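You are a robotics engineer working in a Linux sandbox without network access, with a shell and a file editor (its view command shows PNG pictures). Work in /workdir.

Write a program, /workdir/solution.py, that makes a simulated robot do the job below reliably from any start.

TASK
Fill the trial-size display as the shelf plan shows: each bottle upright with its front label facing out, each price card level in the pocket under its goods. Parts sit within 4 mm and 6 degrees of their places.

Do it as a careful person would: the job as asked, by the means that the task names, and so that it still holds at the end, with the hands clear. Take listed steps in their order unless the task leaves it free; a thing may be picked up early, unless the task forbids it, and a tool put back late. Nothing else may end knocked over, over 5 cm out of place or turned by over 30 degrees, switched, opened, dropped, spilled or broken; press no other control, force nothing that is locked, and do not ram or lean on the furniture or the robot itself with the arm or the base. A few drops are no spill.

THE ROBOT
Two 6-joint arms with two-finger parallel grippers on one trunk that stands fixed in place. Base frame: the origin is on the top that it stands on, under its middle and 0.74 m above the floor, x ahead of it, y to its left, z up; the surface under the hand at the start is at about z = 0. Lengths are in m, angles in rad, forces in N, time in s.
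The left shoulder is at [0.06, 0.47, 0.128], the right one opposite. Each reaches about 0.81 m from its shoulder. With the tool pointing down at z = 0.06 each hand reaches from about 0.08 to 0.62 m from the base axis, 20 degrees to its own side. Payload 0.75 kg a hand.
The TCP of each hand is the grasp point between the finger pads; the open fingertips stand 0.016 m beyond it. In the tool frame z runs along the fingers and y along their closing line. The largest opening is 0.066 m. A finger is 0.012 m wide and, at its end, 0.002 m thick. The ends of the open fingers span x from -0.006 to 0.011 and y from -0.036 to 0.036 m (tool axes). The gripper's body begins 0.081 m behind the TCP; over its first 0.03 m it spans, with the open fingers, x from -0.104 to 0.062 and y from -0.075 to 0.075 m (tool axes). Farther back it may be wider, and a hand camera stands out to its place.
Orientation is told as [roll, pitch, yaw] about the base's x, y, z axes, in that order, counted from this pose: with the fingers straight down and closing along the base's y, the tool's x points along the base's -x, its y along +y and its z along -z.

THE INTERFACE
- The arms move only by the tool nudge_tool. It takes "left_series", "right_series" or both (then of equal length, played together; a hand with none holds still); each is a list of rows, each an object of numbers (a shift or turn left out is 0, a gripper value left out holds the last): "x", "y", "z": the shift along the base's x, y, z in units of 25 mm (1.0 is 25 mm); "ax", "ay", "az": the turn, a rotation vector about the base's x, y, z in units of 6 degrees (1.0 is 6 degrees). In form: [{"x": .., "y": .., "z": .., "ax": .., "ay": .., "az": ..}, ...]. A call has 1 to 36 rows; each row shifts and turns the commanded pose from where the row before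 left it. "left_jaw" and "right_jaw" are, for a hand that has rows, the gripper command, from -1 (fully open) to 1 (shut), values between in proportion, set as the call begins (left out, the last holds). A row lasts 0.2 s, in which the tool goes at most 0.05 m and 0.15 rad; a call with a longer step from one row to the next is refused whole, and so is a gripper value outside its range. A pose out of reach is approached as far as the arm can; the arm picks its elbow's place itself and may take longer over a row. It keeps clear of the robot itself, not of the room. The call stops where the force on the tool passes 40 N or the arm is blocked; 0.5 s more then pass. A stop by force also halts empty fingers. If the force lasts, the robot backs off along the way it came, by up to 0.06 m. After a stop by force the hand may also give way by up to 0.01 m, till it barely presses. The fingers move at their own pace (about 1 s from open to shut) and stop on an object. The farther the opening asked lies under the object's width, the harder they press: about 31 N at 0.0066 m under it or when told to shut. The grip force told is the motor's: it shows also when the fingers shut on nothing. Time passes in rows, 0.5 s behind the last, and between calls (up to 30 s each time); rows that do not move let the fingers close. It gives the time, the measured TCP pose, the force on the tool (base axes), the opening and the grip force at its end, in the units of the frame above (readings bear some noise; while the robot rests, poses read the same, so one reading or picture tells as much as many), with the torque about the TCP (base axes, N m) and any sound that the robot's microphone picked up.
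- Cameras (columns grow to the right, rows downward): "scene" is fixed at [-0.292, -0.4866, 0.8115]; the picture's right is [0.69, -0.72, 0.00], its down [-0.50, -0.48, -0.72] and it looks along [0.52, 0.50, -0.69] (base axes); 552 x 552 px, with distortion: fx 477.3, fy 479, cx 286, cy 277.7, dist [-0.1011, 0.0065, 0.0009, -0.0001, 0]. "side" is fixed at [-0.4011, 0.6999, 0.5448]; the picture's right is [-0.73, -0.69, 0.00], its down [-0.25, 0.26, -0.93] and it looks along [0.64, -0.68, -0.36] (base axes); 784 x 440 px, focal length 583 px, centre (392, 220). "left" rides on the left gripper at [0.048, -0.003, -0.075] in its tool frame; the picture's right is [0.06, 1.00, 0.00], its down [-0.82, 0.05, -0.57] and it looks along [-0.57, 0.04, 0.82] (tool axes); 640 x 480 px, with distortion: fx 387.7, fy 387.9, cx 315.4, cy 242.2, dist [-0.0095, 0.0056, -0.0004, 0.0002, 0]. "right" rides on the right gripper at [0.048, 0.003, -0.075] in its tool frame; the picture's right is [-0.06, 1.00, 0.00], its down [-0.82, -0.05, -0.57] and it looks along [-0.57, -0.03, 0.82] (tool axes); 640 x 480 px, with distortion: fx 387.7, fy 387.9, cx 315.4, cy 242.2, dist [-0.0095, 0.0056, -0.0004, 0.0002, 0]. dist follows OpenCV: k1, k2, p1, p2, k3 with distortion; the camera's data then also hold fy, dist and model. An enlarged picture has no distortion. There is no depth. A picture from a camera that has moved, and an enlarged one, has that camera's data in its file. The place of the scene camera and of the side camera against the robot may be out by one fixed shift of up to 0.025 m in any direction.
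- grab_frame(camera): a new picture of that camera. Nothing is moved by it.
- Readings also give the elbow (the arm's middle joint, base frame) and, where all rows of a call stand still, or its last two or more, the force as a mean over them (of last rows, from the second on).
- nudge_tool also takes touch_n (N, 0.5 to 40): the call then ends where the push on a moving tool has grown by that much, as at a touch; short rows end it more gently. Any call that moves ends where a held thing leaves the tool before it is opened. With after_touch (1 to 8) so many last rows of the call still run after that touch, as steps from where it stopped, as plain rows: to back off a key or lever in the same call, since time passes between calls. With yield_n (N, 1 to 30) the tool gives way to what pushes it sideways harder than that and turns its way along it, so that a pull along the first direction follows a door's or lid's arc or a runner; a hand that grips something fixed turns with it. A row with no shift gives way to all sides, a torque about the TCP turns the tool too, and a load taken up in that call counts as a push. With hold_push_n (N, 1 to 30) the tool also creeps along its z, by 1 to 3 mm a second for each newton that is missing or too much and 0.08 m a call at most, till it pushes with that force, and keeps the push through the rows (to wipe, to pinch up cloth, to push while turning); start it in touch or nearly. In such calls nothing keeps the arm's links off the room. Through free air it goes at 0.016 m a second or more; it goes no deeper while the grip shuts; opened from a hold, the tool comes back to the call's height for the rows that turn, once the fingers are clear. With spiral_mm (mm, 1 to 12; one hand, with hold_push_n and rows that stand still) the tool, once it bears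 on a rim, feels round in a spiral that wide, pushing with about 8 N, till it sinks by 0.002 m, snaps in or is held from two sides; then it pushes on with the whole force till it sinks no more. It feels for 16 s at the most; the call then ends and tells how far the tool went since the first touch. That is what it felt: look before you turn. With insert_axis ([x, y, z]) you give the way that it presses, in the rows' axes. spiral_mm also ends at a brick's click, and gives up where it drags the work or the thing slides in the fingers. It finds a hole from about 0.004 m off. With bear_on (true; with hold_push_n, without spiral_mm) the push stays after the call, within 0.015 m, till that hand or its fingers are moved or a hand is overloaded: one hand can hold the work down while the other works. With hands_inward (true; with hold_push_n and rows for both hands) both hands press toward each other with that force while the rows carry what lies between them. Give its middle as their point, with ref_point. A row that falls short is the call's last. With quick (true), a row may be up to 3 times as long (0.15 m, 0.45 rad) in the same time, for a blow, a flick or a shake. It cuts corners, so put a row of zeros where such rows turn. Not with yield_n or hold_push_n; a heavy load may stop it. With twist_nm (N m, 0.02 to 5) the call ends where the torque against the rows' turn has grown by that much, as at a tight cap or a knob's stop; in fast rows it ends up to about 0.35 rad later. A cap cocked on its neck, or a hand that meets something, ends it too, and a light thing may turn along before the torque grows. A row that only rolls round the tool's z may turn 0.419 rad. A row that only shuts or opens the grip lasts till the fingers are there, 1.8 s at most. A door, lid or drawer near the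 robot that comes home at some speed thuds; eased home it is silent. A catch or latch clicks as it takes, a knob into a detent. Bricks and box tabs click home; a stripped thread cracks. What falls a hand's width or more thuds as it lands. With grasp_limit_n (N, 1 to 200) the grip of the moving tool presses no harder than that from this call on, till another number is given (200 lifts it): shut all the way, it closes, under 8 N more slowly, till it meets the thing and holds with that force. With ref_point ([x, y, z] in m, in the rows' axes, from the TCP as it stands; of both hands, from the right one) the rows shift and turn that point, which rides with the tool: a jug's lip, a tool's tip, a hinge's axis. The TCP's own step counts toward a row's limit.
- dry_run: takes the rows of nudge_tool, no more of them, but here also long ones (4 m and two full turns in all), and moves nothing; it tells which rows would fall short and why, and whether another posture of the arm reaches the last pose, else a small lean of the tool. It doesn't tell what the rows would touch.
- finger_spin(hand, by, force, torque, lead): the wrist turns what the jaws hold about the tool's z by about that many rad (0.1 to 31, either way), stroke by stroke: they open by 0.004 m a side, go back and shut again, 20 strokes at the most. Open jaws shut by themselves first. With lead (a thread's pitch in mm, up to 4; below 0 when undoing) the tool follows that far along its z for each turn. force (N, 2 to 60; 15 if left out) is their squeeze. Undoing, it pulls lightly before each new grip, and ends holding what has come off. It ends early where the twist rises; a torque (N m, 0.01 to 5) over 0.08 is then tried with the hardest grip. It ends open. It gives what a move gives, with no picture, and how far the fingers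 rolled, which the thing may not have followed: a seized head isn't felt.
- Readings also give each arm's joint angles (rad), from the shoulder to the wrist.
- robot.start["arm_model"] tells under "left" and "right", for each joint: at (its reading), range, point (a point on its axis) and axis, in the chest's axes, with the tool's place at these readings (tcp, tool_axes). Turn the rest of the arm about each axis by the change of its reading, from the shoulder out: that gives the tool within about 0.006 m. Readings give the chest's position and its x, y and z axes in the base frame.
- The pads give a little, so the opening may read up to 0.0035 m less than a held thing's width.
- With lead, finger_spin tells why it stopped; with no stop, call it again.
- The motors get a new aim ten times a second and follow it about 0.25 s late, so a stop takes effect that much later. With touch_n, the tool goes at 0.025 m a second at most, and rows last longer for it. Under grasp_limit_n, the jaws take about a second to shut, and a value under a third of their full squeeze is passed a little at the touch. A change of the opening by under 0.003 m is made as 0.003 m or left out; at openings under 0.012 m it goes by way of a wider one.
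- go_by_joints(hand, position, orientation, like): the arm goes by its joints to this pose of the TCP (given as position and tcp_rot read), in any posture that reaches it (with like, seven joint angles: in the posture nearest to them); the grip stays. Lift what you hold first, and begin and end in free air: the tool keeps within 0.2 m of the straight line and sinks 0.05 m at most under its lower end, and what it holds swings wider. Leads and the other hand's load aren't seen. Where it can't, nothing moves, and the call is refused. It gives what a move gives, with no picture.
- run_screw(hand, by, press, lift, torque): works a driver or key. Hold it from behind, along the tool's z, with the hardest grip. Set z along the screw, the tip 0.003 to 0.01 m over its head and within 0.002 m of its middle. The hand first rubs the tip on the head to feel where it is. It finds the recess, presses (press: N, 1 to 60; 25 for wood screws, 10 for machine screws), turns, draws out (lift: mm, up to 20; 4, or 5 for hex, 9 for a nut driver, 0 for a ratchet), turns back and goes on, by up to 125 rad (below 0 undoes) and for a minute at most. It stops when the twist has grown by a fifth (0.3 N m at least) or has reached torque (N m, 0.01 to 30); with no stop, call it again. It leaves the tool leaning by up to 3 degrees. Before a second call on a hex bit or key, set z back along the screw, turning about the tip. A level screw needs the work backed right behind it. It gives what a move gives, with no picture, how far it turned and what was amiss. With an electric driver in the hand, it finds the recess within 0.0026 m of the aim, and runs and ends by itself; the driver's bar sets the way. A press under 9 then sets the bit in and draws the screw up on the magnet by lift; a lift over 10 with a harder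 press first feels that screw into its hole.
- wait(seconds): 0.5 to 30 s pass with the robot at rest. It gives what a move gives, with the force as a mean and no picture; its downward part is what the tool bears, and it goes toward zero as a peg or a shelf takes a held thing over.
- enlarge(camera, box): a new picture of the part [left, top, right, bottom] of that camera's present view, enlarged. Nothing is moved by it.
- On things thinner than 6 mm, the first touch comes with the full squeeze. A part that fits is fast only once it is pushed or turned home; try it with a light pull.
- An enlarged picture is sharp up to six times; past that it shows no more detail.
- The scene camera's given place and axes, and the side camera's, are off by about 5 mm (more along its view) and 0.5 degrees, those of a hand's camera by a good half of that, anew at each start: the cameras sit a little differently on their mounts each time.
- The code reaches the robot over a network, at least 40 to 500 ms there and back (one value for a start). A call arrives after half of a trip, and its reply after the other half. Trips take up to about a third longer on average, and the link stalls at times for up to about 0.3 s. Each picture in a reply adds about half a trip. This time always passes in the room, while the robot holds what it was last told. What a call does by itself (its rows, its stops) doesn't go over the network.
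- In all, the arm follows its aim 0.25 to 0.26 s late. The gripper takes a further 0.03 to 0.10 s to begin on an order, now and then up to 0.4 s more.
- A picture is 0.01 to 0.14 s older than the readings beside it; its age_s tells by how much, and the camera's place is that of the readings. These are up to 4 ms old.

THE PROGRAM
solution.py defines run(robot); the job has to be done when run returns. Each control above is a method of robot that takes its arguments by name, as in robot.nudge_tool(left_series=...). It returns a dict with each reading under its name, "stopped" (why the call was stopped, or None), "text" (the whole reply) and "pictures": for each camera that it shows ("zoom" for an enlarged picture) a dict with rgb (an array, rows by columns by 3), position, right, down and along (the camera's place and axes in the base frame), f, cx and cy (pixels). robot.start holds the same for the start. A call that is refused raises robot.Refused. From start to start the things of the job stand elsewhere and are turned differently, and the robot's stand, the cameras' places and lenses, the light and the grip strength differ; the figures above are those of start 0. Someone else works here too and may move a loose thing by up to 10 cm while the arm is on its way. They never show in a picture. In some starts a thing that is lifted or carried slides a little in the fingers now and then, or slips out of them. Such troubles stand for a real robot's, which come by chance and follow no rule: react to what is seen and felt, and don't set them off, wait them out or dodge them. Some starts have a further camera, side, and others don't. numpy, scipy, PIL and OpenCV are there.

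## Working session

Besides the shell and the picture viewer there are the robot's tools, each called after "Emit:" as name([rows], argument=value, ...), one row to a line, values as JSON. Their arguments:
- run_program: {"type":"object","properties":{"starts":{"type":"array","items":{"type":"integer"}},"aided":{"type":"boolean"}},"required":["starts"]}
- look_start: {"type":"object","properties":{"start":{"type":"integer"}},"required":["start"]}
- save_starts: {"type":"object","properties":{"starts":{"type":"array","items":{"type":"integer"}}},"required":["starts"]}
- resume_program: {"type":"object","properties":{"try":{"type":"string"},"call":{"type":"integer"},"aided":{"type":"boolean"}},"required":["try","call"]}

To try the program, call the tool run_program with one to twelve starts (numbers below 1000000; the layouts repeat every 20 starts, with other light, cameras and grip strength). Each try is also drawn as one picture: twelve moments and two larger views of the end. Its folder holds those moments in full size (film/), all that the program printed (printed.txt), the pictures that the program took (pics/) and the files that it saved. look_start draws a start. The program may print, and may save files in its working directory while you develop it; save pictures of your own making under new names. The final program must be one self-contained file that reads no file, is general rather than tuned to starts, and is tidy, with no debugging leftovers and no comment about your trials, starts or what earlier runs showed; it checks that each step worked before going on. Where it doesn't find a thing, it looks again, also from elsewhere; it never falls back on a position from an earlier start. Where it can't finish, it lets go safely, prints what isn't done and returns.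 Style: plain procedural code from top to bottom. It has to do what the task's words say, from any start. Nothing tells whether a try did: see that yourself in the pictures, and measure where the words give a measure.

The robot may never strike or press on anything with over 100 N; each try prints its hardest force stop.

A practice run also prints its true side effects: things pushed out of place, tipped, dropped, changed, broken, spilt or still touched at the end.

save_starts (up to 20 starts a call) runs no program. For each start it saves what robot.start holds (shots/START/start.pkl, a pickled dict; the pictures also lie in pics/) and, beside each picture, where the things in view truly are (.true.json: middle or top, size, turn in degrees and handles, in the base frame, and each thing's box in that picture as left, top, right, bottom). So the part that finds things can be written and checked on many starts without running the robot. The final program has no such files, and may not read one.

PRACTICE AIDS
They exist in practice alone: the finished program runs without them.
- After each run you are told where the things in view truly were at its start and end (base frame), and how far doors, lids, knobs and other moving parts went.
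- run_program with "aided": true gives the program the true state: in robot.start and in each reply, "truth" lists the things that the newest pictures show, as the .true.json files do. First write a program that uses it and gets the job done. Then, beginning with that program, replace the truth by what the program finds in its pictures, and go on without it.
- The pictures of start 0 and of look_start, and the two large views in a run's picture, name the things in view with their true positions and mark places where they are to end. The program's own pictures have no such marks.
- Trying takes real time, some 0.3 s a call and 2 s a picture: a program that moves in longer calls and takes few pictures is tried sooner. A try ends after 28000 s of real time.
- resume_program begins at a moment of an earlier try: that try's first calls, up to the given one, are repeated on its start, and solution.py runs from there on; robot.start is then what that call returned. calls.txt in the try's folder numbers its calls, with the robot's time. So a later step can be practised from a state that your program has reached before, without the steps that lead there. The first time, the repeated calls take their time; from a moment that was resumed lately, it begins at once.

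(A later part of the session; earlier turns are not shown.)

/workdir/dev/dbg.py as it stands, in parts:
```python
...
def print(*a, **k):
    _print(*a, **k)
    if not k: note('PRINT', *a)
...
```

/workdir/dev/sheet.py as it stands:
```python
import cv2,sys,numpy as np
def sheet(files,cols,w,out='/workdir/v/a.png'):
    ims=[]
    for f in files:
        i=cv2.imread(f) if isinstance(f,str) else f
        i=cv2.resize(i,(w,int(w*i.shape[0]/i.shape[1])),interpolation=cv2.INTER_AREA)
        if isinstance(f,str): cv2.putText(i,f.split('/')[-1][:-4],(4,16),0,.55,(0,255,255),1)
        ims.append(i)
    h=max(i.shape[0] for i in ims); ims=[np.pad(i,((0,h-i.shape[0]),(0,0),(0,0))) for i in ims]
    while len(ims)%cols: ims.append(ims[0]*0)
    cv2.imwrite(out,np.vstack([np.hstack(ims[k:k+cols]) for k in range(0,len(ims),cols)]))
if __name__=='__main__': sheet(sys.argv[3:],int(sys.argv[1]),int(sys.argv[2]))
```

View /workdir/v/a.png

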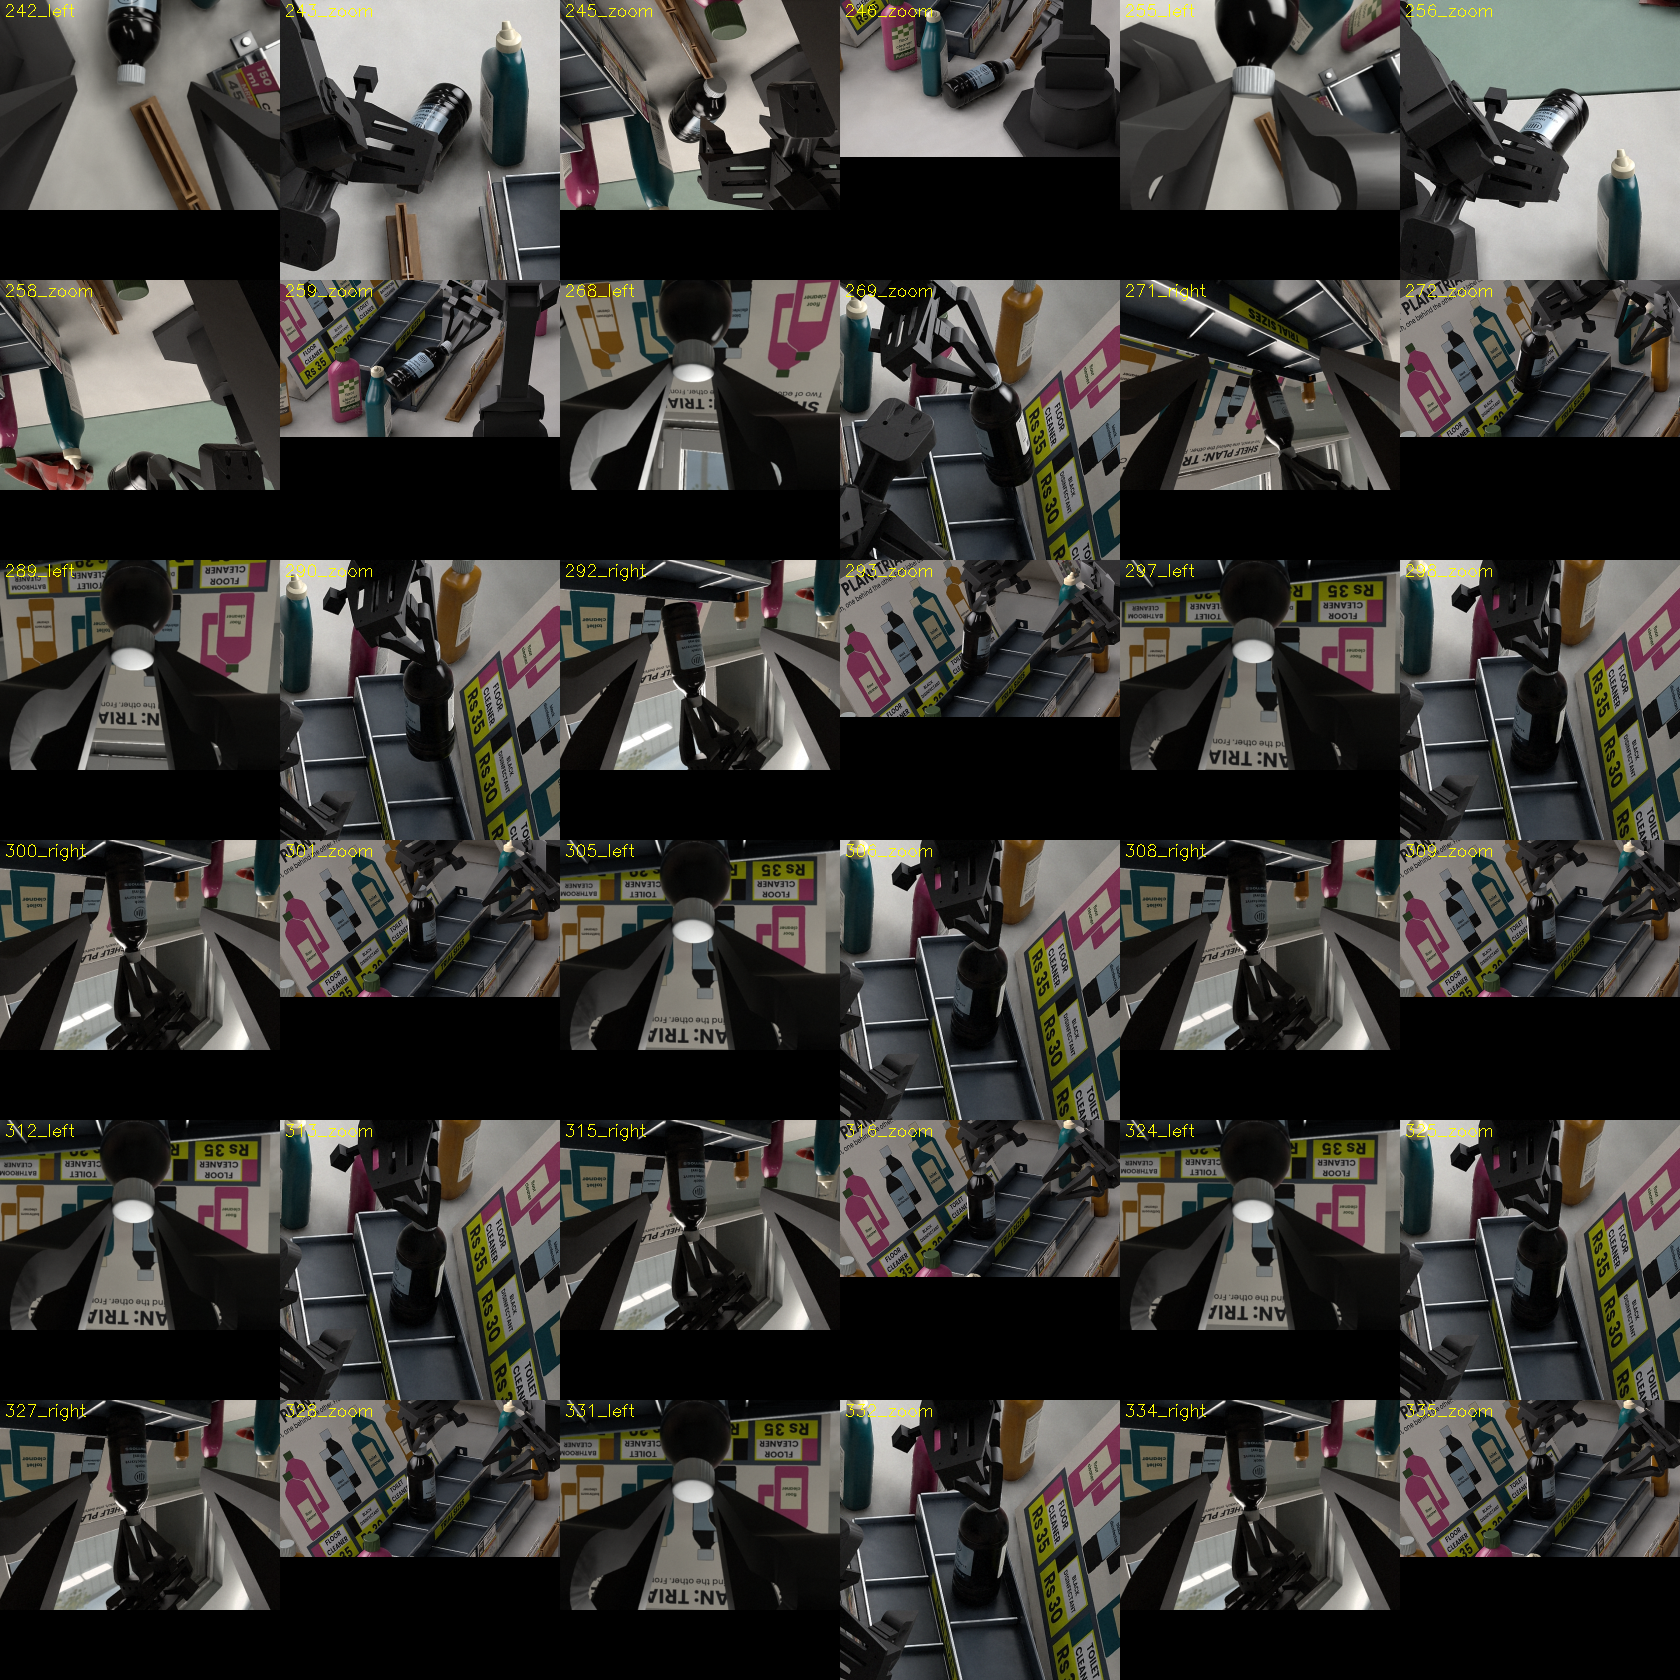

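```bash
cd /workdir && cat > solution.py <<'E'
def run(robot):
    print(robot.start['text'][:1500])
    for c in ('left','right'):
        robot.grab_frame(camera=c)
    robot.enlarge(camera='scene', box=[220,130,480,390])
    r=robot.enlarge(camera='side', box=[200,20,560,300])
    r=robot.grab_frame(camera='scene')
    for t in r['truth']:
        if 'disinf' in str(t) or 'plan' in str(t): print(t)
E
cat dev/dbg.py | head -120
```

```text
# ======== development hooks
import pickle, sys, time, traceback
LOG = []
def heading(T): return np.arctan2(-T[..., 0, 1], T[..., 1, 1])
DBG = Record(truth={}, n=0, t0=time.process_time(), time=0, out=open('log.txt', 'w'), tag='')
np.set_printoptions(linewidth=200, suppress=True, precision=1)
U6 = np.array([1e3] * 3 + [57.3] * 3)
def note(*a): print('%.0f' % DBG.time, *a, file=DBG.out, flush=True)
_print = print
def print(*a, **k):
    _print(*a, **k)
    if not k: note('PRINT', *a)
class Spy:
    def __init__(s, robot): s.robot, s.start = robot, robot.start; s.keep(robot.start)
    def keep(s, r):
        DBG.last = r; DBG.time = r.get('time', DBG.time); DBG.calls = getattr(DBG, 'calls', -1) + 1
        if r.get('pictures'): DBG.now = r.get('truth') or []
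        for k in r:
            if 'sound' in k or 'heard' in k: note('SOUND', k, r[k])
        if r.get('stopped') or any('reach' in k for k in r): note('STOP call', DBG.calls, r.get('stopped'), [(k, r[k]) for k in r if 'reach' in k or 'force' in k])
    def __getattr__(s, name):
        def call(**k):
            r = getattr(s.robot, name)(**k); s.keep(r); return r
        return call
_take = take
def take(world, name, middle=None, radius=0):
    v = _take(world, name, middle, radius); DBG.n += 1; v.n = DBG.n; v.truth = DBG.now; DBG.world = world
    cv2.imwrite('im%03d.jpg' % DBG.n, v.rgb[..., ::-1], [1, 93, cv2.IMWRITE_JPEG_SAMPLING_FACTOR, 0x111111])
    LOG.append(dict(n=DBG.n, name=name, T=v.T, focal=v.focal, centre=v.centre, balls=v.balls, covariance=v.covariance, q=getattr(v, 'q', None), time=DBG.time,
                    free=np.packbits(v.free), truth=DBG.now, tag=DBG.tag, display=world.display.T, call=DBG.calls, view=v,
                    arms={a.name: dict(q=a.q, gap=a.gap, errors=a.errors, mount=a.mount, held=a.held and a.held.name) for a in world.arms},
                    parts=[(p.sort, p.kind, p.T) for p in world.parts], fixtures=[f.T for f in world.fixtures]))
    flush(9)
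    return v
def flush(keep):
    for d in LOG[:max(len(LOG) - keep, 0)]:
        if 'view' in d: v = d.pop('view'); d.update(T1=v.T, cov1=v.covariance)
_settle = settle
def settle(world, arm, T, *a):
    c = DBG.calls; m0 = offset(true_tool(arm, arm.q), T) * U6; _settle(world, arm, T, *a)
    note('      settle', DBG.calls - c, m0, offset(true_tool(arm, arm.q), T) * U6, DBG.last.get(arm.name + '_contact_force'))
_set_fingers = set_fingers
def set_fingers(world, arm, gap):
    _set_fingers(world, arm, gap); note('      fingers %.1f -> %.1f' % (gap * 1e3, arm.gap * 1e3), DBG.last[arm.name + '_gripper_force'])
_choose = choose
def choose(world):
    t = time.process_time(); c = _choose(world)
    if c and hasattr(c, 'start'): note('SHOVE call', DBG.calls, c.part.name, c.arm.name, c.cost, middle_of(c.part) * 1e3, c.start[:3, 3] * 1e3, c.end[:3, 3] * 1e3)
    elif c:
        G = c.target @ c.grasp
        note('CARRY%s call' % (' RELAY' * bool(is_lying(c.target))), DBG.calls, c.part.name, c.arm.name, 'cost %.1f thick %.0f' % (c.cost, c.hold.thickness * 1e3), c.part.T[:3, 3] * 1e3, '->', c.target[:3, 3] * 1e3, 'az %.0f pitch %.0f' % (heading(G) / DEG, np.arctan2(-G[2, 0], -G[2, 2]) / DEG), 'cpu %.1f' % (time.process_time() - t))
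    else: note('NO CARRY')
    return c
_find_part = find_bottle
def find_bottle(world, part, views, near=None):
    t = time.process_time(); f = _find_part(world, part, views, near)
    note('  find', part.name, near is not None, describe(world, part, f, views), 'cpu %.1f' % (time.process_time() - t)); return f
def tell(what, world, part, f, views, expected):
    if not hasattr(f, 'T'): return note(what, 'nothing')
    note(what, getattr(part, 'name', 'slot'), describe(world, part, f, views), 'moved', offset(f.T, expected) * U6, 'sd', np.sqrt(np.diag(f.covariance)) * U6, ' '.join('%s%d/%d' % (v.name[:2], b, a) for v, (a, b) in zip(views, f.support)))
_refit = refit
def refit(world, part, views, *a):
    f = _refit(world, part, views, *a); DBG.fits = getattr(DBG, 'fits', []) + [(f, views)] if DBG.tag else []
    if sys._getframe(1).f_code.co_name == 'check': DBG.cs.append('%s %.2f/%.1f' % (part.kind[:2], f.score, miss(part, f)))
    if getattr(DBG, 'all', 0): tell('   inspect', world, part, f, views, part.T)
    return f
_locate = locate
def locate(world, part, views):
    f = _locate(world, part, views); tell('   locate', world, part, f, views, part.T); return f
_measure_held = measure_held
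def measure_held(world, carry):
    DBG.fits = []; T = carry.part.T; DBG.tag = carry.part.name + ' held'
    try: _measure_held(world, carry)
    finally:
        DBG.tag = ''
        if DBG.fits: f, views = min(DBG.fits, key=lambda e: (abs(e[0].T - carry.part.T).max() > 1e-9, -e[0].score)); tell('   held%d' % len(DBG.fits), world, carry.part, f, views, T); note('      to go', offset(f.T, carry.target) * U6)
def describe(world, part, f, views):
    if not hasattr(f, 'T'): return 'nothing'
    s = 'im%d-%d score %.2f q %.2f col %.2f front %.1f at %s %.0f tilt %.0f' % (views[0].n, views[-1].n, f.score, quality(f), colour_score(f, f.views, box_set(solids(world, part))), f.front, f.T[:3, 3] * 1e3, heading(f.T) / DEG, np.arccos(min(f.T[2, 2], 1)) / DEG)
    if not hasattr(DBG, 'y0'):
        ys = [t['centre'][1] - dy for d in LOG[:12] for t in d['truth'] for k, dy in (('disinfectant price', .138), ('bathroom cleaner price', .046), ('floor cleaner price', -.046), ('toilet cleaner price', -.138)) if k in t['name']]
        if ys: DBG.y0 = np.median(ys)
    ts = [t for v in views for t in v.truth if getattr(part, 'kind', 'trial') in t['name'] and part.sort in t['name']]
    if ts and hasattr(DBG, 'y0'):
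        F = world.display.T @ pose((-.3534, -DBG.y0, -.001)); mid = (inverse(F) @ f.T @ pose(part.model.middle[0]))
        t = min(ts, key=lambda t: length(mid[:3, 3] - t['centre']))
        s += ' | err %s yaw %.0f truetilt %d' % ((mid[:3, 3] - t['centre']) * 1e3, (heading(mid) / DEG - t['yaw'] - 90 + 180) % 360 - 180, t['tilt'])
    return s
_survey = survey
def survey(world):
    vs = _survey(world); note('survey', [(v.name, bool(v.sure)) for v in vs], world.display.T[:2, 3] * 1e3, '%.1f' % (heading(world.display.T) / DEG), [a.errors[:9] * 1e3 for a in world.arms]); return vs
def final(world):
    ts = {(t['name'], tuple(t['centre'])): t for n in world.cameras for t in take(world, n).truth if 'trial' in t['name']}.values()
    for p in world.places:
        t = min([t for t in ts if p.kind in t['name'] and p.sort in t['name']], key=lambda t: abs(t['centre'][0] - (.2808, .3973, .3293)[p.row]), default=None)
        y = (inverse(world.display.T) @ p.T)[1, 3]
        note('FINAL', p.kind, p.row, 'tries', p.tries, 'miss %.2f' % (miss(p.part, p) if p.part else 99), t and (np.array(t['centre'])[:2] - [(.2808, .3973, .3293)[p.row], y + DBG.y0]) * 1e3, t and (t['centre'][2], t['yaw'] + 90, t['tilt']))
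def attempt(step, *a):
    try: step(*a)
    except Exception as e:
        print('%s: %s' % (step.__name__, str(e)[:110]))
        if not isinstance(e, Trouble): traceback.print_exc(file=sys.stdout)
        return False
    return True
_check = check
def check(world, parts, views, tolerance):
    DBG.cs = []; _check(world, parts, views, tolerance); note('  watch', ' '.join(DBG.cs))
_inspect = inspect
def inspect(world):
    note('INSPECT'); DBG.all = True
    try: _inspect(world)
    finally: DBG.all = False
_find_again = find_again
def find_again(world, part, views):
    note('  AGAIN', part.name); a, DBG.all = getattr(DBG, 'all', 0), False
    try: _find_again(world, part, views)
    finally: DBG.all = a
_run = run
```

Emit:
resume_program(try="runs/042_start277", call=243, aided=true)

```text
start 277: the program ran to its end; ended at 547 s after 5 calls; force stops 1, the hardest at 40 N; side effects: trial phenyl is still touched; picture: runs/043_start277/film.png
truly, at the start (base frame, m): trial floor cleaner bottle middle [0.145, -0.008, 0.073], turned -59.0 degrees; trial floor cleaner bottle middle [0.389, 0.417, 0.073], turned -126.0 degrees; trial floor cleaner price card middle [0.202, 0.134, 0.031], turned -90.0 degrees; trial disinfectant bottle middle [0.23, 0.439, 0.023], turned 151.0 degrees; trial disinfectant bottle middle [0.541, -0.087, 0.066], turned 97.0 degrees; trial disinfectant price card middle [0.202, 0.318, 0.031], turned -90.0 degrees; trial toilet cleaner bottle middle [0.37, -0.131, 0.075], turned -106.0 degrees; trial toilet cleaner bottle middle [0.307, 0.452, 0.075], turned 100.0 degrees; trial toilet cleaner price card middle [0.202, 0.042, 0.031], turned -90.0 degrees; trial bathroom cleaner bottle middle [0.278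, -0.041, 0.073], turned 103.0 degrees; trial bathroom cleaner bottle middle [0.499, 0.476, 0.073], turned -136.0 degrees; trial bathroom cleaner price card middle [0.202, 0.226, 0.031], turned -90.0 degrees; tester card middle [0.201, -0.51, 0.033], turned -90.0 degrees; tester leaflet middle [0.534, -0.51, 0.133], turned -90.0 degrees; orange spray cap middle [0.295, -0.33, 0.013], turned -90.0 degrees; purple spray cap middle [0.355, -0.33, 0.013], turned -90.0 degrees
truly, at the end (base frame, m): trial floor cleaner bottle middle [0.145, -0.008, 0.073], turned -59.0 degrees; trial floor cleaner bottle middle [0.389, 0.417, 0.073], turned -126.0 degrees; trial floor cleaner price card middle [0.281, 0.315, 0.038], turned -90.0 degrees; trial disinfectant bottle middle [0.405, 0.219, 0.19], turned -92.0 degrees; trial disinfectant bottle middle [0.541, -0.087, 0.066], turned 97.0 degrees; trial disinfectant price card middle [0.281, 0.225, 0.038], turned -90.0 degrees; trial toilet cleaner bottle middle [0.37, -0.131, 0.075], turned -106.0 degrees; trial toilet cleaner bottle middle [0.307, 0.452, 0.075], turned 100.0 degrees; trial toilet cleaner price card middle [0.202, 0.042, 0.031], turned -90.0 degrees; trial bathroom cleaner bottle middle [0.278, -0.041, 0.073], turned 103.0 degrees; trial bathroom cleaner bottle middle [0.499, 0.476, 0.073], turned -136.0 degrees; trial bathroom cleaner price card middle [0.202, 0.226, 0.031], turned -90.0 degrees; shelf plan middle [0.56, 0.184, 0.133], turned -95.0 degrees; lavender tester bottle middle [0.3, -0.255, 0.046], turned -78.0 degrees; sandal tester bottle middle [0.22, -0.255, 0.046], turned -82.0 degrees; lime tester bottle middle [0.38, -0.255, 0.046], turned -110.0 degrees
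time: 544.5
left_position: [0.4008, 0.2301, 0.2494]
left_tcp_rot: [0.042, -0.522, -0.279]
left_contact_force: [0.4, 0.4, -3.1]
left_ft_torque: [0.03, -0.01, -0.02]
left_finger_gap: 0.0222
left_gripper_force: 33.2
left_joint angles: [0.737, -0.103, 0.0, 1.709, -0.293, 1.096, 0.545]
left_elbow: [0.0811, 0.451, 0.4331]
right_position: [0.294, 0.0886, 0.1631]
right_tcp_rot: [-0.04, -0.742, 0.833]
right_contact_force: [0.1, -0.5, -0.6]
right_ft_torque: [-0.02, 0.01, -0.01]
right_finger_gap: 0.066
right_gripper_force: 0.0
right_joint angles: [1.283, 0.473, 0.0, 1.29, -0.496, 0.766, 0.719]
right_elbow: [0.1139, -0.2881, 0.3679]
left joints allow a turn about the tool's z of: [3.491, -2.443]
chest position: [-0.0001, -0.0002, 0.1282]
chest axes: [[1.0, 0.0, 0.0], [0.0, 1.0, 0.0], [0.0, 0.0, 1.0]]
stops so far: 1, the hardest at 40 N
{'name': 'trial disinfectant bottle', 'centre': [0.405, 0.219, 0.189], 'size': [0.045, 0.045, 0.132], 'yaw': -92.0, 'tilt': 9, 'foot_top_z': [0.12, 0.259]}
{'name': 'trial disinfectant bottle', 'centre': [0.541, -0.087, 0.066], 'size': [0.045, 0.045, 0.132], 'yaw': 97.0, 'tilt': 0, 'foot_top_z': [0.0, 0.132]}
{'name': 'trial disinfectant price card', 'centre': [0.281, 0.225, 0.038], 'size': [0.078, 0.001, 0.051], 'yaw': -90.0, 'tilt': 1, 'foot_top_z': [0.012, 0.063]}
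{'name': 'shelf plan', 'centre': [0.56, 0.184, 0.133], 'size': [0.42, 0.193, 0.265], 'yaw': -95.0, 'tilt': 0, 'foot_top_z': [0.0, 0.265]}
```

```bash
cd /workdir && cp solution_v4.py solution.py && cd dev && python3 - <<'E'
import glob
from sheet import sheet
fs=sorted(glob.glob('/workdir/runs/043_start277/pics/*.png'))
print(fs[-8:])
sheet(fs[-5:-1],2,640)
E
sed -n 1,200p ../src/c_arms.py
```

```text
['/workdir/runs/043_start277/pics/282_left.png', '/workdir/runs/043_start277/pics/283_right.png', '/workdir/runs/043_start277/pics/284_zoom.png', '/workdir/runs/043_start277/pics/285_zoom.png', '/workdir/runs/043_start277/pics/286_scene.png']
# ---------------------------------------------------------------- the arms

SHOULDERS = {'left': np.array([.06, .47, .128]), 'right': np.array([.06, -.47, .128])}
UPPER_ARM, FOREARM, HAND = np.array([.06, 0, .3]), .3, .2
JOINT_RANGES = np.array([(-2.9, 2.9), (-1.7, 1.15), (.4, 2.95), (-2.7, 2.7), (.35, 2.1), (-2.85, 2.85)])
FLANGE = np.array([[0, 0, 1.], [0, 1, 0], [-1, 0, 0]])
OPEN = .066
# A finger and its root, each by two cross-sections in mm: z, extent in x, and extent outward from the pad.
FINGER_PIECES = [[(17, (-2.5, 10.5), (-.7, 3.5)), (-50, (-15, 27.5), (-.7, 21))], [(-49, (-15, 29), (0, 32)), (-72, (-15, 31), (0, 32))]]
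ROW_UNITS = np.r_[[25 * MM] * 3, [6 * DEG] * 3]
FRICTION = np.array([1.5, 11, 5, 1.5, 2, 1.5]) * 1e-3
USUAL_SAG = np.array([0, -8, -10, 0, 0, 0]) * 1e-3
LEVERS = np.array([.45, .45, .4, .2, .25, .12])
MARGIN = 22 * MM
# Where the left hand looks the top over from: x, y from the display's middle, z, azimuth and pitch.
# The right hand does the mirror image.
LOOKOUTS = [(.16, .16, .35, -.2, -.15), (.4, .4, .34, -1.75, .1)]
INNERMOST = .16
# What is calibrated for each arm, by its likely size: the joints' offsets, the place of the arm's foot,
# and the camera's pose on the hand.
LIKELY_ERRORS = np.r_[[.04] * 6, [.015, .015, .002], [.5 * MM] * 3, [.3 * DEG] * 3]


def elbow_and_wrist(name, q):
    upper = about(2, q[..., 0]) @ about(1, q[..., 1])
    fore = upper @ about(1, q[..., 2] - np.pi / 2)
    elbow = SHOULDERS[name] + upper @ UPPER_ARM
    return elbow, elbow + FOREARM * fore[..., 0], fore


def tool_for(name, q):
    _, wrist, fore = elbow_and_wrist(name, q)
    axes = fore @ about(0, q[..., 3]) @ about(1, q[..., 4]) @ about(0, q[..., 5]) @ FLANGE
    return pose(wrist + HAND * axes[..., 2], axes)


def joints_for(name, T):
    x, y, z = np.moveaxis(T[..., :3, 3] - HAND * T[..., :3, 2] - SHOULDERS[name], -1, 0)
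    upper, bend, span = length(UPPER_ARM), np.arctan2(UPPER_ARM[0], UPPER_ARM[2]), np.sqrt(x * x + y * y + z * z)
    waist = np.arctan2(y, x)
    shoulder = (np.arctan2(np.hypot(x, y), z) - bend
                - np.arccos(np.clip((upper ** 2 + span ** 2 - FOREARM ** 2) / (2 * upper * span), -1, 1)))
    elbow = np.pi + bend - np.arccos(np.clip((upper ** 2 + FOREARM ** 2 - span ** 2) / (2 * upper * FOREARM), -1, 1))
    M = about(1, np.pi / 2 - shoulder - elbow) @ about(2, -waist) @ T[..., :3, :3] @ FLANGE.T
    return np.stack([waist, shoulder, elbow, np.arctan2(M[..., 1, 0], -M[..., 2, 0]),
                     np.arccos(np.clip(M[..., 0, 0], -1, 1)), np.arctan2(M[..., 0, 1], M[..., 0, 2])], -1)


def true_tool(arm, q, errors=None):
    errors = arm.errors if errors is None else errors
    return arm.fix @ pose(errors[..., 6:9]) @ tool_for(arm.name, q + errors[..., :6])


def true_camera(arm, q, errors=None):
    errors = arm.errors if errors is None else errors
    return true_tool(arm, q, errors) @ nudged(arm.mount, errors[..., 9:])


def readings_for(arm, T):
    """The joint readings at which the tool truly has the pose T."""
    return joints_for(arm.name, inverse(arm.fix @ pose(arm.errors[6:9])) @ T) - arm.errors[:6]


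def read_tool(reply, name):
    return pose(reply[name + '_position'], Rotation.from_euler('xyz', reply[name + '_tcp_rot']).as_matrix() @ FINGERS_DOWN)


def make_arm(start, name):
    T, gap = read_tool(start, name), start[name + '_finger_gap']
    q = joints_for(name, T)
    aim = tool_for(name, q + USUAL_SAG)
    if length(start[name + '_tcp_rot']) < .04:
        aim[:3, :3] = FINGERS_DOWN
    return Record(name=name, side=1 if name == 'left' else -1, q=q, aim=aim, gap=gap, sag=USUAL_SAG, held=None,
                  mount=inverse(T) @ make_view(start['pictures'][name]).T, errors=np.zeros(len(LIKELY_ERRORS)), fix=pose(), sightings=[])


def take_bearings(arm, view):
    """Correct the arm's model, until it travels on, so that its camera is where this view was found to be."""
    arm.fix = view.T @ inverse(true_camera(arm, view.q)) @ arm.fix


def calibrate(arm):
    """Fit the arm's errors to all the camera poses that were measured against the display so far."""
    readings, seen, covariances = map(np.array, zip(*arm.sightings))
    arm.fix = pose()
    trials = np.vstack([0 * LIKELY_ERRORS, np.diag(LIKELY_ERRORS) / 100])
    weights = np.linalg.inv(covariances + spread(1, 1, .25, .25))
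    for _ in range(4):
        told = true_camera(arm, np.repeat(readings, len(trials), 0), np.tile(arm.errors + trials, (len(seen), 1)))
        misses = offset(np.repeat(seen, len(trials), 0), told).reshape(len(seen), -1, 6)
        J, miss = (misses[:, :1] - misses[:, 1:]) * 100, misses[:, 0]
        pulls = J @ weights / (1 + np.einsum('ki,kij,kj->k', miss, weights, miss) / 40)[:, None, None]
        H = np.einsum('kai,kbi->ab', pulls, J) + np.eye(len(LIKELY_ERRORS))
        arm.errors = arm.errors + LIKELY_ERRORS * np.linalg.solve(H, np.einsum('kai,ki->a', pulls, miss) - arm.errors / LIKELY_ERRORS)
```

View /workdir/v/a.png

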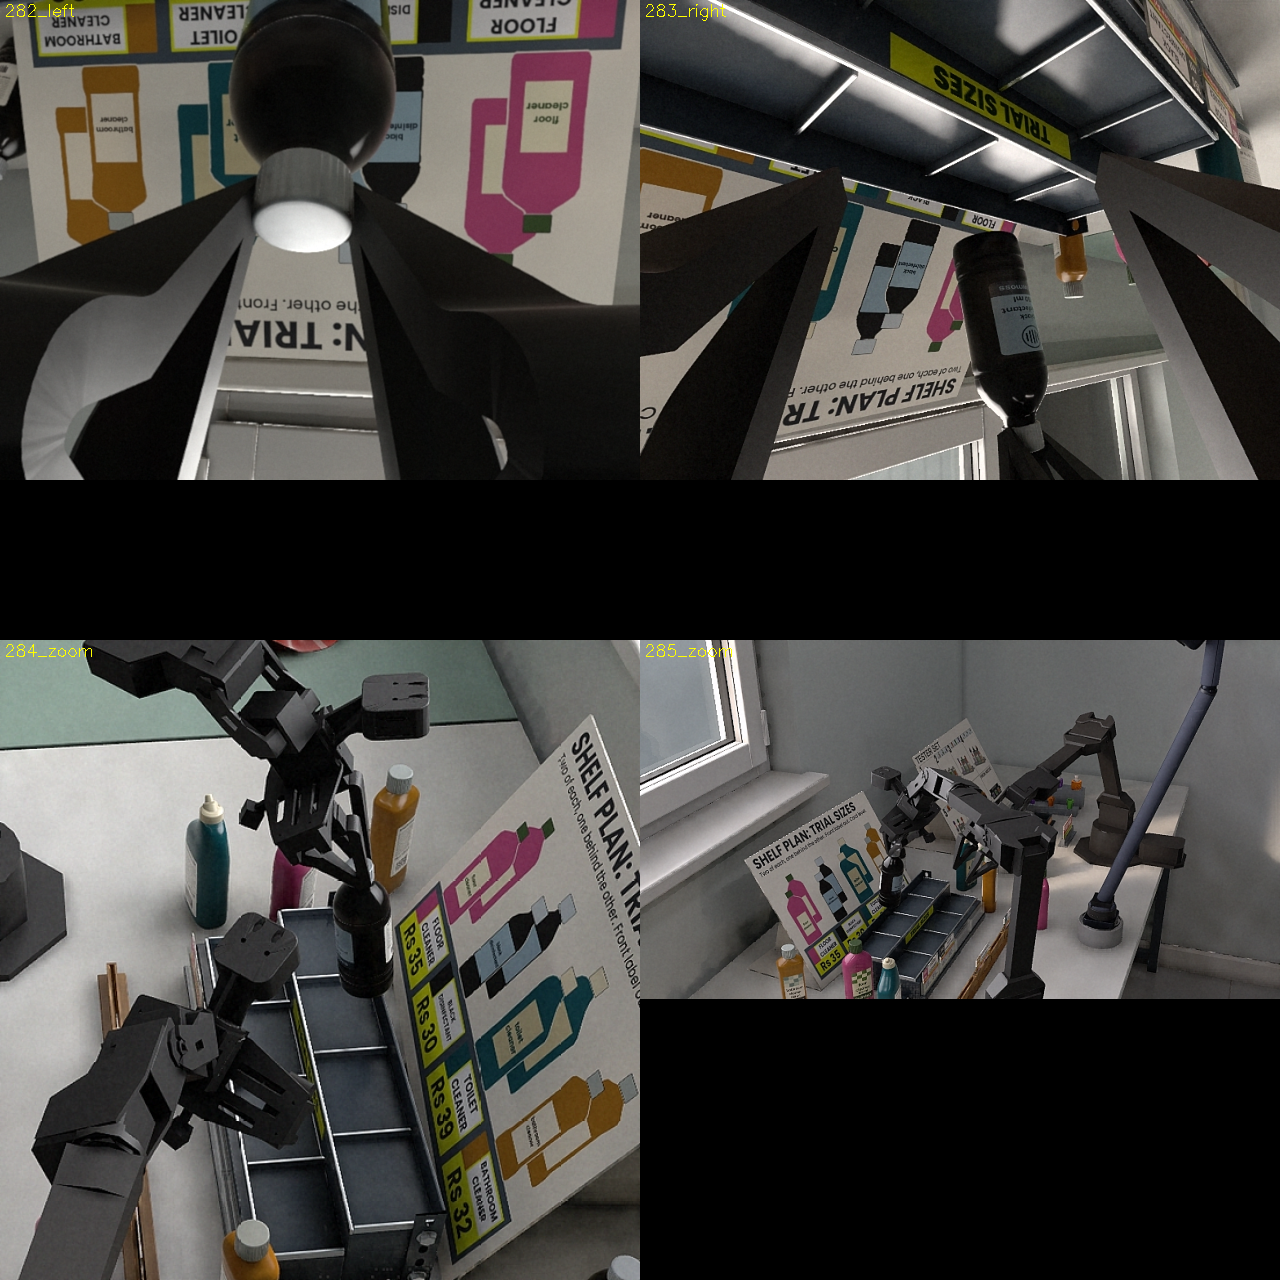

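```bash
cd /workdir && cat > solution.py <<'E'
def run(robot):
    print(' '.join(robot.start['text'][:420].split()))
    for c in ('left','right'):
        robot.grab_frame(camera=c)
    robot.enlarge(camera='scene', box=[280,170,440,330])
    r=robot.enlarge(camera='side', box=[270,90,430,240])
    r=robot.grab_frame(camera='scene')
    for t in r['truth']:
        if 'disinfectant bottle' in str(t): print(t)
E
```

```text
(no output)
```

Emit:
resume_program(try="runs/042_start277", call=241, aided=true)

```text
start 277: the program ran to its end; ended at 542 s after 5 calls; force stops 0; side effects: trial phenyl is still touched; picture: runs/044_start277/film.png
truly, at the start (base frame, m): trial floor cleaner bottle middle [0.145, -0.008, 0.073], turned -59.0 degrees; trial floor cleaner bottle middle [0.389, 0.417, 0.073], turned -126.0 degrees; trial floor cleaner price card middle [0.202, 0.134, 0.031], turned -90.0 degrees; trial disinfectant bottle middle [0.23, 0.439, 0.023], turned 151.0 degrees; trial disinfectant bottle middle [0.541, -0.087, 0.066], turned 97.0 degrees; trial disinfectant price card middle [0.202, 0.318, 0.031], turned -90.0 degrees; trial toilet cleaner bottle middle [0.37, -0.131, 0.075], turned -106.0 degrees; trial toilet cleaner bottle middle [0.307, 0.452, 0.075], turned 100.0 degrees; trial toilet cleaner price card middle [0.202, 0.042, 0.031], turned -90.0 degrees; trial bathroom cleaner bottle middle [0.278, -0.041, 0.073], turned 103.0 degrees; trial bathroom cleaner bottle middle [0.499, 0.476, 0.073], turned -136.0 degrees; trial bathroom cleaner price card middle [0.202, 0.226, 0.031], turned -90.0 degrees; tester card middle [0.201, -0.51, 0.033], turned -90.0 degrees; tester leaflet middle [0.534, -0.51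, 0.133], turned -90.0 degrees; orange spray cap middle [0.295, -0.33, 0.013], turned -90.0 degrees; purple spray cap middle [0.355, -0.33, 0.013], turned -90.0 degrees
truly, at the end (base frame, m): trial floor cleaner bottle middle [0.145, -0.008, 0.073], turned -59.0 degrees; trial floor cleaner bottle middle [0.389, 0.417, 0.073], turned -126.0 degrees; trial floor cleaner price card middle [0.281, 0.315, 0.038], turned -90.0 degrees; trial disinfectant bottle middle [0.404, 0.22, 0.157], turned -92.0 degrees; trial disinfectant bottle middle [0.541, -0.087, 0.066], turned 97.0 degrees; trial disinfectant price card middle [0.281, 0.225, 0.038], turned -90.0 degrees; trial toilet cleaner bottle middle [0.37, -0.131, 0.075], turned -106.0 degrees; trial toilet cleaner bottle middle [0.307, 0.452, 0.075], turned 100.0 degrees; trial toilet cleaner price card middle [0.202, 0.042, 0.031], turned -90.0 degrees; trial bathroom cleaner bottle middle [0.278, -0.041, 0.073], turned 103.0 degrees; trial bathroom cleaner bottle middle [0.499, 0.476, 0.073], turned -136.0 degrees; trial bathroom cleaner price card middle [0.202, 0.226, 0.031], turned -90.0 degrees; shelf plan middle [0.56, 0.184, 0.133], turned -95.0 degrees; lavender tester bottle middle [0.3, -0.255, 0.046], turned -78.0 degrees; sandal tester bottle middle [0.22, -0.255, 0.046], turned -82.0 degrees; lime tester bottle middle [0.38, -0.255, 0.046], turned -110.0 degrees
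time: 540.0 left_position: [0.4005, 0.2317, 0.2185] left_tcp_rot: [0.049, -0.517, -0.279] left_contact_force: [-10.5, 2.6, 32.8] left_ft_torque: [0.28, 0.12, 0.09] left_finger_gap: 0.0222 left_gripper_force: 33.2 left_joint angles: [0.737, -0.094, 0.0, 1.799, -0.314, 1.009, 0.579] left_elbow: [0.0831, 0.449, 0.4321] right_position: [0.294, 0.0887, 0.1631] right_tcp_rot: [-0.04, -0.742, 0.833] right_contact_force: [0.
{'name': 'trial disinfectant bottle', 'centre': [0.404, 0.22, 0.157], 'size': [0.045, 0.045, 0.132], 'yaw': -92.0, 'tilt': 9, 'foot_top_z': [0.088, 0.226]}
{'name': 'trial disinfectant bottle', 'centre': [0.541, -0.087, 0.066], 'size': [0.045, 0.045, 0.132], 'yaw': 97.0, 'tilt': 0, 'foot_top_z': [0.0, 0.132]}
```

```bash
cd /workdir && cp solution_v4.py solution.py && cd dev && python3 - <<'E'
import glob
from sheet import sheet
fs=sorted(glob.glob('/workdir/runs/044_start277/pics/*.png'))
print(fs[-8:])
sheet(fs[-5:-1],2,640)
E
grep -n "poise\|lift" ../src/b_models.py
```

```text
['/workdir/runs/044_start277/pics/280_left.png', '/workdir/runs/044_start277/pics/281_right.png', '/workdir/runs/044_start277/pics/282_zoom.png', '/workdir/runs/044_start277/pics/283_zoom.png', '/workdir/runs/044_start277/pics/284_scene.png']
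148:        lift=28 * MM, poise=6 * MM, dip=-2.5 * MM, middle=np.array([[0, 0, height / 2]]) * MM)
176:        hold=hold_at((0, 0, 46), [-90, 90], 45, 1, 17), lift=50 * MM, poise=35 * MM, dip=23 * MM)
```

View /workdir/v/a.png

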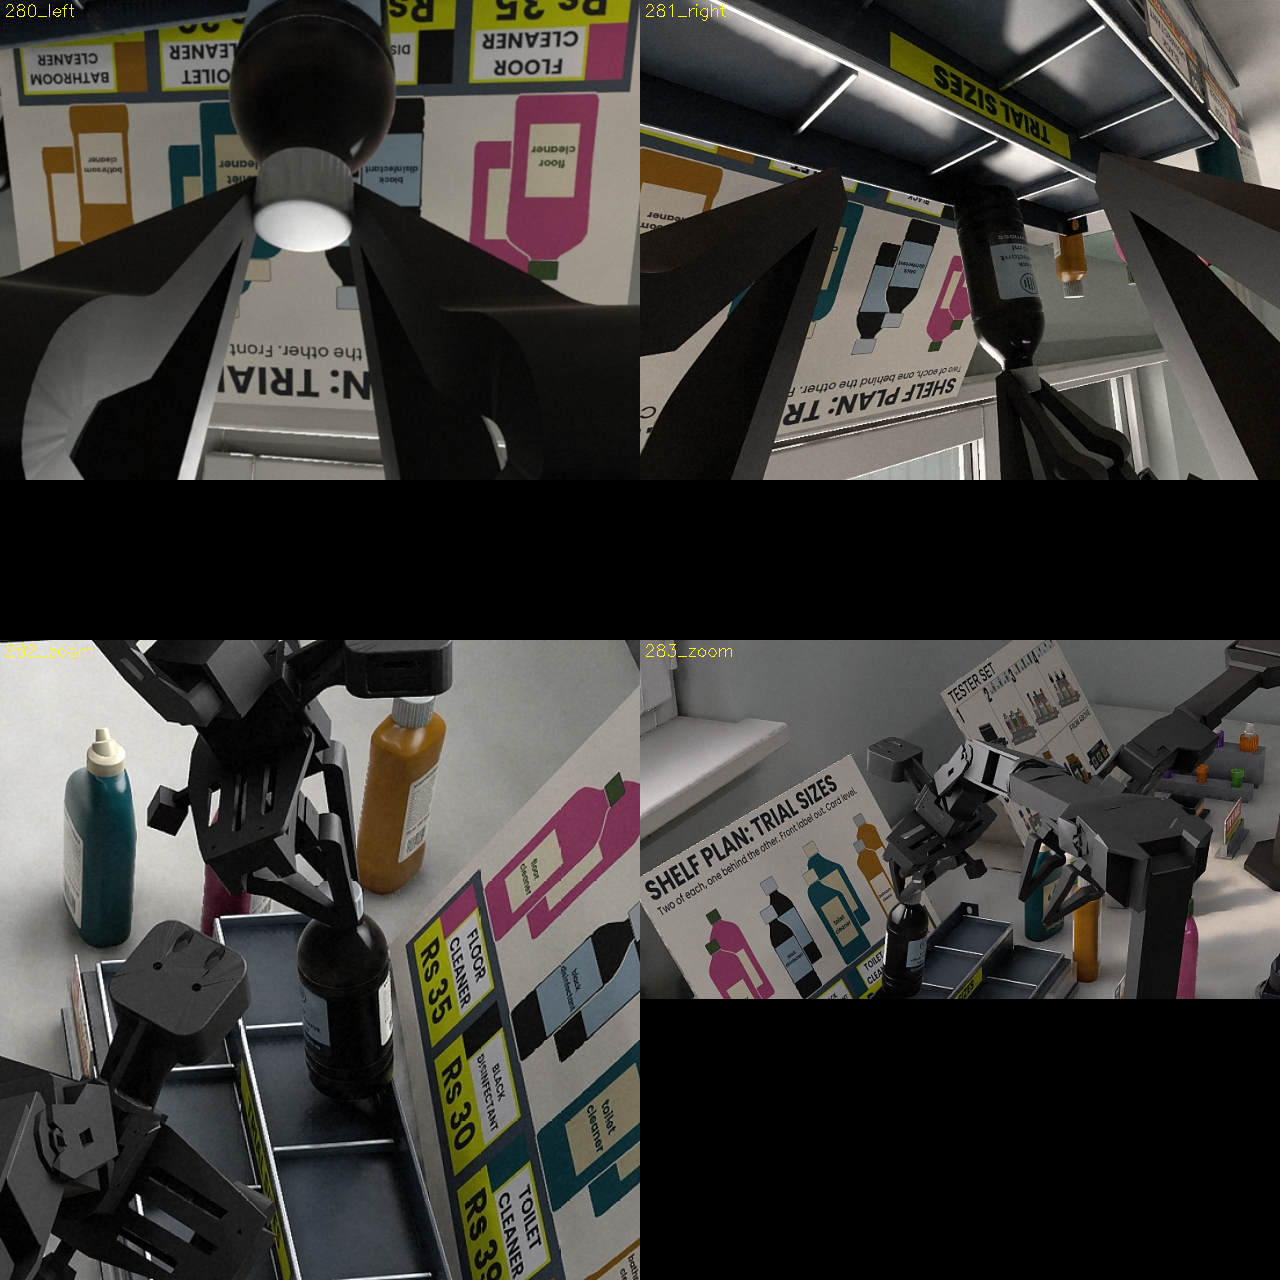

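```bash
cd /workdir && python3 - <<'E'
import glob,re,numpy as np
rows=[]
for f in sorted(glob.glob('runs/0[23-4]*/log.txt')):
    if int(f[5:8])<24: continue
    for l in open(f):
        if 'settle' in l and l.count('[')==3:
            try:
                a=re.findall(r'\[([^\]]*)\]',l)
                F=np.array(list(map(float,a[2].replace(',',' ').split())));m=np.array(list(map(float,a[1].split())))
                rows.append((np.linalg.norm(F),np.linalg.norm(m[:3]),f[5:17],l.split()[0],l.split()[2],F))
            except Exception as e: pass
F=np.array([r[0] for r in rows]);print(len(F),np.percentile(F,[50,90,99,99.9]),[(t,(F>t).sum()) for t in (12,15,18,20,25)])
for r in sorted(rows,key=lambda r:-r[0])[:30]: print('%.1f miss %.1f'%r[:2],*r[2:])
E
grep -h -B12 "STOP" runs/041_start257/log.txt | grep -E "CARRY|STOP|settle" | cut -c1-260 | head -30; tail -30 dev/dbg.py
```

```text
7388 [ 3.40661114  9.40568712 15.39562275 17.58049909] [(12, np.int64(360)), (15, np.int64(97)), (18, np.int64(4)), (20, np.int64(0)), (25, np.int64(0))]
19.4 miss 1.4 035_start216 845 2 [ 12.1 -14.1   5.6]
18.8 miss 1.4 028_start197 1601 3 [13.1 13.2  2.4]
18.1 miss 1.4 041_start240 267 3 [ 4.3 17.5  1.6]
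18.1 miss 4.6 026_start176 994 6 [ 10.9 -14.    3.5]
17.8 miss 1.1 028_start177 2118 5 [12.4 12.2  3.7]
17.7 miss 1.9 041_start240 284 6 [ 4.9 17.   1.1]
17.6 miss 3.6 032_start128 833 3 [  8.9 -14.7   4. ]
17.6 miss 1.3 026_start189 922 0 [-9.1 12.  -9.1]
17.6 miss 1.0 028_start171 410 1 [ 4.6 16.9  1.2]
17.5 miss 2.6 032_start120 164 2 [  4.7 -16.6   2.8]
17.4 miss 1.3 027_start197 1553 3 [  7.5 -15.2   3.8]
17.4 miss 3.0 032_start211 1736 0 [-10.3 -10.7  -9. ]
17.3 miss 1.5 026_start193 1589 0 [-5.8 14.2 -8.1]
17.3 miss 1.7 035_start216 296 4 [ 3.8 16.8  2. ]
17.3 miss 1.2 026_start169 1505 6 [ 7.  15.7  1.6]
17.3 miss 2.8 025_start166 1820 2 [ 8.  14.9  3.4]
17.2 miss 1.3 034_start143 1456 3 [11.1 11.8  5.7]
17.0 miss 2.9 027_start160 1398 6 [ 6.5 15.6  2.2]
17.0 miss 2.9 027_start165 2030 0 [15.   7.9  1.7]
17.0 miss 3.3 024_start136 1149 6 [-8.  12.6 -8.2]
17.0 miss 0.6 024_start142 1523 6 [ 6.9 15.4  1.8]
16.9 miss 3.6 027_start196 1871 6 [-7.  13.7 -7.1]
16.9 miss 0.4 034_start157 1092 2 [12.5 11.1  2.6]
16.8 miss 0.7 028_start171 1357 2 [ -5.1 -14.3  -7.3]
16.7 miss 0.3 034_start143 2213 4 [ 6.8 15.2  1.7]
16.7 miss 2.3 024_start138 805 6 [  9.2 -13.6   3.1]
16.7 miss 3.3 028_start183 811 6 [  9.9 -13.    3.3]
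16.7 miss 2.1 028_start197 1791 0 [-8.5 13.1 -5.8]
16.7 miss 1.4 027_start179 466 6 [ 7.4 14.8  1.9]
16.7 miss 0.7 027_start175 966 0 [ -9.7 -10.2  -8.9]
262 CARRY call 66 disinfectant bottle left cost 9.1 thick 45 [246.4 491.1  22.4] -> [380.9 218.7  71.2] az -15 pitch 68 cpu 0.5
285       settle 0 [-0.3 -0.6  0.9 -0.1  0.   0. ] [-0.3 -0.6  0.9 -0.1  0.   0. ] [2.8, -3.0, 0.3]
292 STOP call 79 None [('left_contact_force', [0.1, -1.4, 3.8]), ('left_gripper_force', 0.0), ('left hand out of reach, approached as far as the arm can', "row 4 (row 4: the arm would meet the robot's body; short by 0.008 m and 0.0 rad)"), ('right_contact_forc
339 CARRY call 100 disinfectant bottle left cost 9.9 thick 45 [246.5 490.9  22.9] -> [380.9 218.7  71.2] az 165 pitch -60 cpu 1.0
359       settle 1 [-0.7  1.5 -2.8  0.6  0.5 -0.1] [-0.2  0.4  0.5 -0.3 -0.2 -0.2] [-2.0, 1.7, 1.0]
367 STOP call 113 None [('left_contact_force', [0.1, -1.8, 6.3]), ('left_gripper_force', 0.0), ('left hand out of reach, approached as far as the arm can', "row 4 (row 4: the arm would meet the robot's body; short by 0.004 m and 0.0 rad)"), ('right_contact_for
1696 CARRY RELAY call 743 floor cleaner bottle left cost 20.0 thick 56 [-18.1 237.2  15.5] -> [ 23.1 102.2  15.5] az -157 pitch -15 cpu 0.6
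1709       settle 0 [-0.  -1.3  1.4 -0.  -0.3 -0.1] [-0.  -1.3  1.4 -0.  -0.3 -0.1] [-0.4, -2.7, 0.3]
1716       settle 1 [-5.1 -6.5 30.6 -0.4 -0.6  0.1] [ 1.6 -0.4  0.3 -0.1 -0.1 -0.3] [-1.7, -4.3, -1.8]
1718 STOP call 753 None [('left_contact_force', [-0.4, -0.4, 4.5]), ('left_gripper_force', 0.0), ('left hand out of reach, approached as far as the arm can', "row 4 (row 4: the arm would meet the robot's body; short by 0.004 m and 0.0 rad)"), ('right_contact_f
        t = min([t for t in ts if p.kind in t['name'] and p.sort in t['name']], key=lambda t: abs(t['centre'][0] - (.2808, .3973, .3293)[p.row]), default=None)
        y = (inverse(world.display.T) @ p.T)[1, 3]
        note('FINAL', p.kind, p.row, 'tries', p.tries, 'miss %.2f' % (miss(p.part, p) if p.part else 99), t and (np.array(t['centre'])[:2] - [(.2808, .3973, .3293)[p.row], y + DBG.y0]) * 1e3, t and (t['centre'][2], t['yaw'] + 90, t['tilt']))
def attempt(step, *a):
    try: step(*a)
    except Exception as e:
        print('%s: %s' % (step.__name__, str(e)[:110]))
        if not isinstance(e, Trouble): traceback.print_exc(file=sys.stdout)
        return False
    return True
_check = check
def check(world, parts, views, tolerance):
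    DBG.cs = []; _check(world, parts, views, tolerance); note('  watch', ' '.join(DBG.cs))
_inspect = inspect
def inspect(world):
    note('INSPECT'); DBG.all = True
    try: _inspect(world)
    finally: DBG.all = False
_find_again = find_again
def find_again(world, part, views):
    note('  AGAIN', part.name); a, DBG.all = getattr(DBG, 'all', 0), False
    try: _find_again(world, part, views)
    finally: DBG.all = a
_run = run
def run(robot):
    try: _run(Spy(robot))
    except Exception: traceback.print_exc(file=sys.stdout)
    try: final(DBG.world)
    except Exception: traceback.print_exc(file=sys.stdout)
    flush(0); pickle.dump(LOG, open('log.pkl', 'wb')); print('mem', __import__('resource').getrusage(0).ru_maxrss // 1024, 'cpu %.0f' % (time.process_time() - DBG.t0), 'pics', DBG.n, 'calls', DBG.calls, 'time', DBG.time)
```

```bash
cd /workdir && ls dev | tr '\n' ' '; echo; ls runs/037_start11 | head; wc runs/037_start11/printed.txt; head -c 600 runs/037_start11/printed.txt; grep -l dry_run dev/*.py
```

```text
aid.py b1.py b2.py b3.py b5.py ba.py balls.py base.py bias.py body.py c1.py c2.py c3.py c4.py c7.pkl c7.py col.py cover.py crop.py dbg.py e1.py e2.py e3.py e4.py e5.py ed.py err.py ext_exp.py f1.py f2.py fault.py fault2.py fin.py fing.py fit1.py fit2.pkl fit2.py fit3.pkl fit3.py flip.py h1.py k1.py k2.py k3.py k4.py k5.py k6.py k7.py kin.py lab.py lab2.py lab3.py lab4.py lab5.py lab6.py lab7.py lab8.py labels.pkl lay.py lg.sh lib.py m1.py mount_exp.py noside.py only_find.py p1.py p2.py p3.py p4.py p5.py p6.py p7.py pp.py probe.py probe2.py probe_sets.pkl q1.py q2.py q2a.txt q2b.txt q3.py q4.py q5.py r1.py r2.py r3.py r4.py rect.py res.py s1.py s2.py s3.py s4.py s5.py sag.py servo_exp.py shape.py sheet.py slide.py sv.py sv2.py t1.py t2.py t3.py t4.py t5.py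 tri.py unwrap.py vis.py vis2.py x_dry.py 
calls.txt
film
film.png
pics
printed.txt
probe.pkl
solution.py
 19  84 731 runs/037_start11/printed.txt
time: 0.0
left_position: [0.2767, 0.0806, 0.2714]
left_tcp_rot: [0.012, 0.009, -0.003]
left_contact_force: [0.5, 0.1, 0.7]
left_ft_torque: [-0.03, 0.03, 0.02]
left_finger_gap: 0.0661
left_gripper_force: 0.1
left_joint angles: [1.063, 0.356, 0.0, 0.935, 0.002, 1.866, 1.058]
left_elbow: [0.1381, 0.3301, 0.388]
right_position: [0.314, -0.1612, 0.2514]
right_tcp_rot: [-0.012, 0.011, 0.005]
right_contact_force: [-0.3, 0.2, 0.1]
right_ft_torque: [-0.02, -0.02, 0.0]
right_finger_gap: 0.0661
right_gripper_force: 0.1
right_joint angles: [0.883, 0.155, 0.0, 1.295, 0.0, 1.709, 0.876]
right_elbow: [0.1271dev/probe.py
dev/probe2.py
dev/x_dry.py
```

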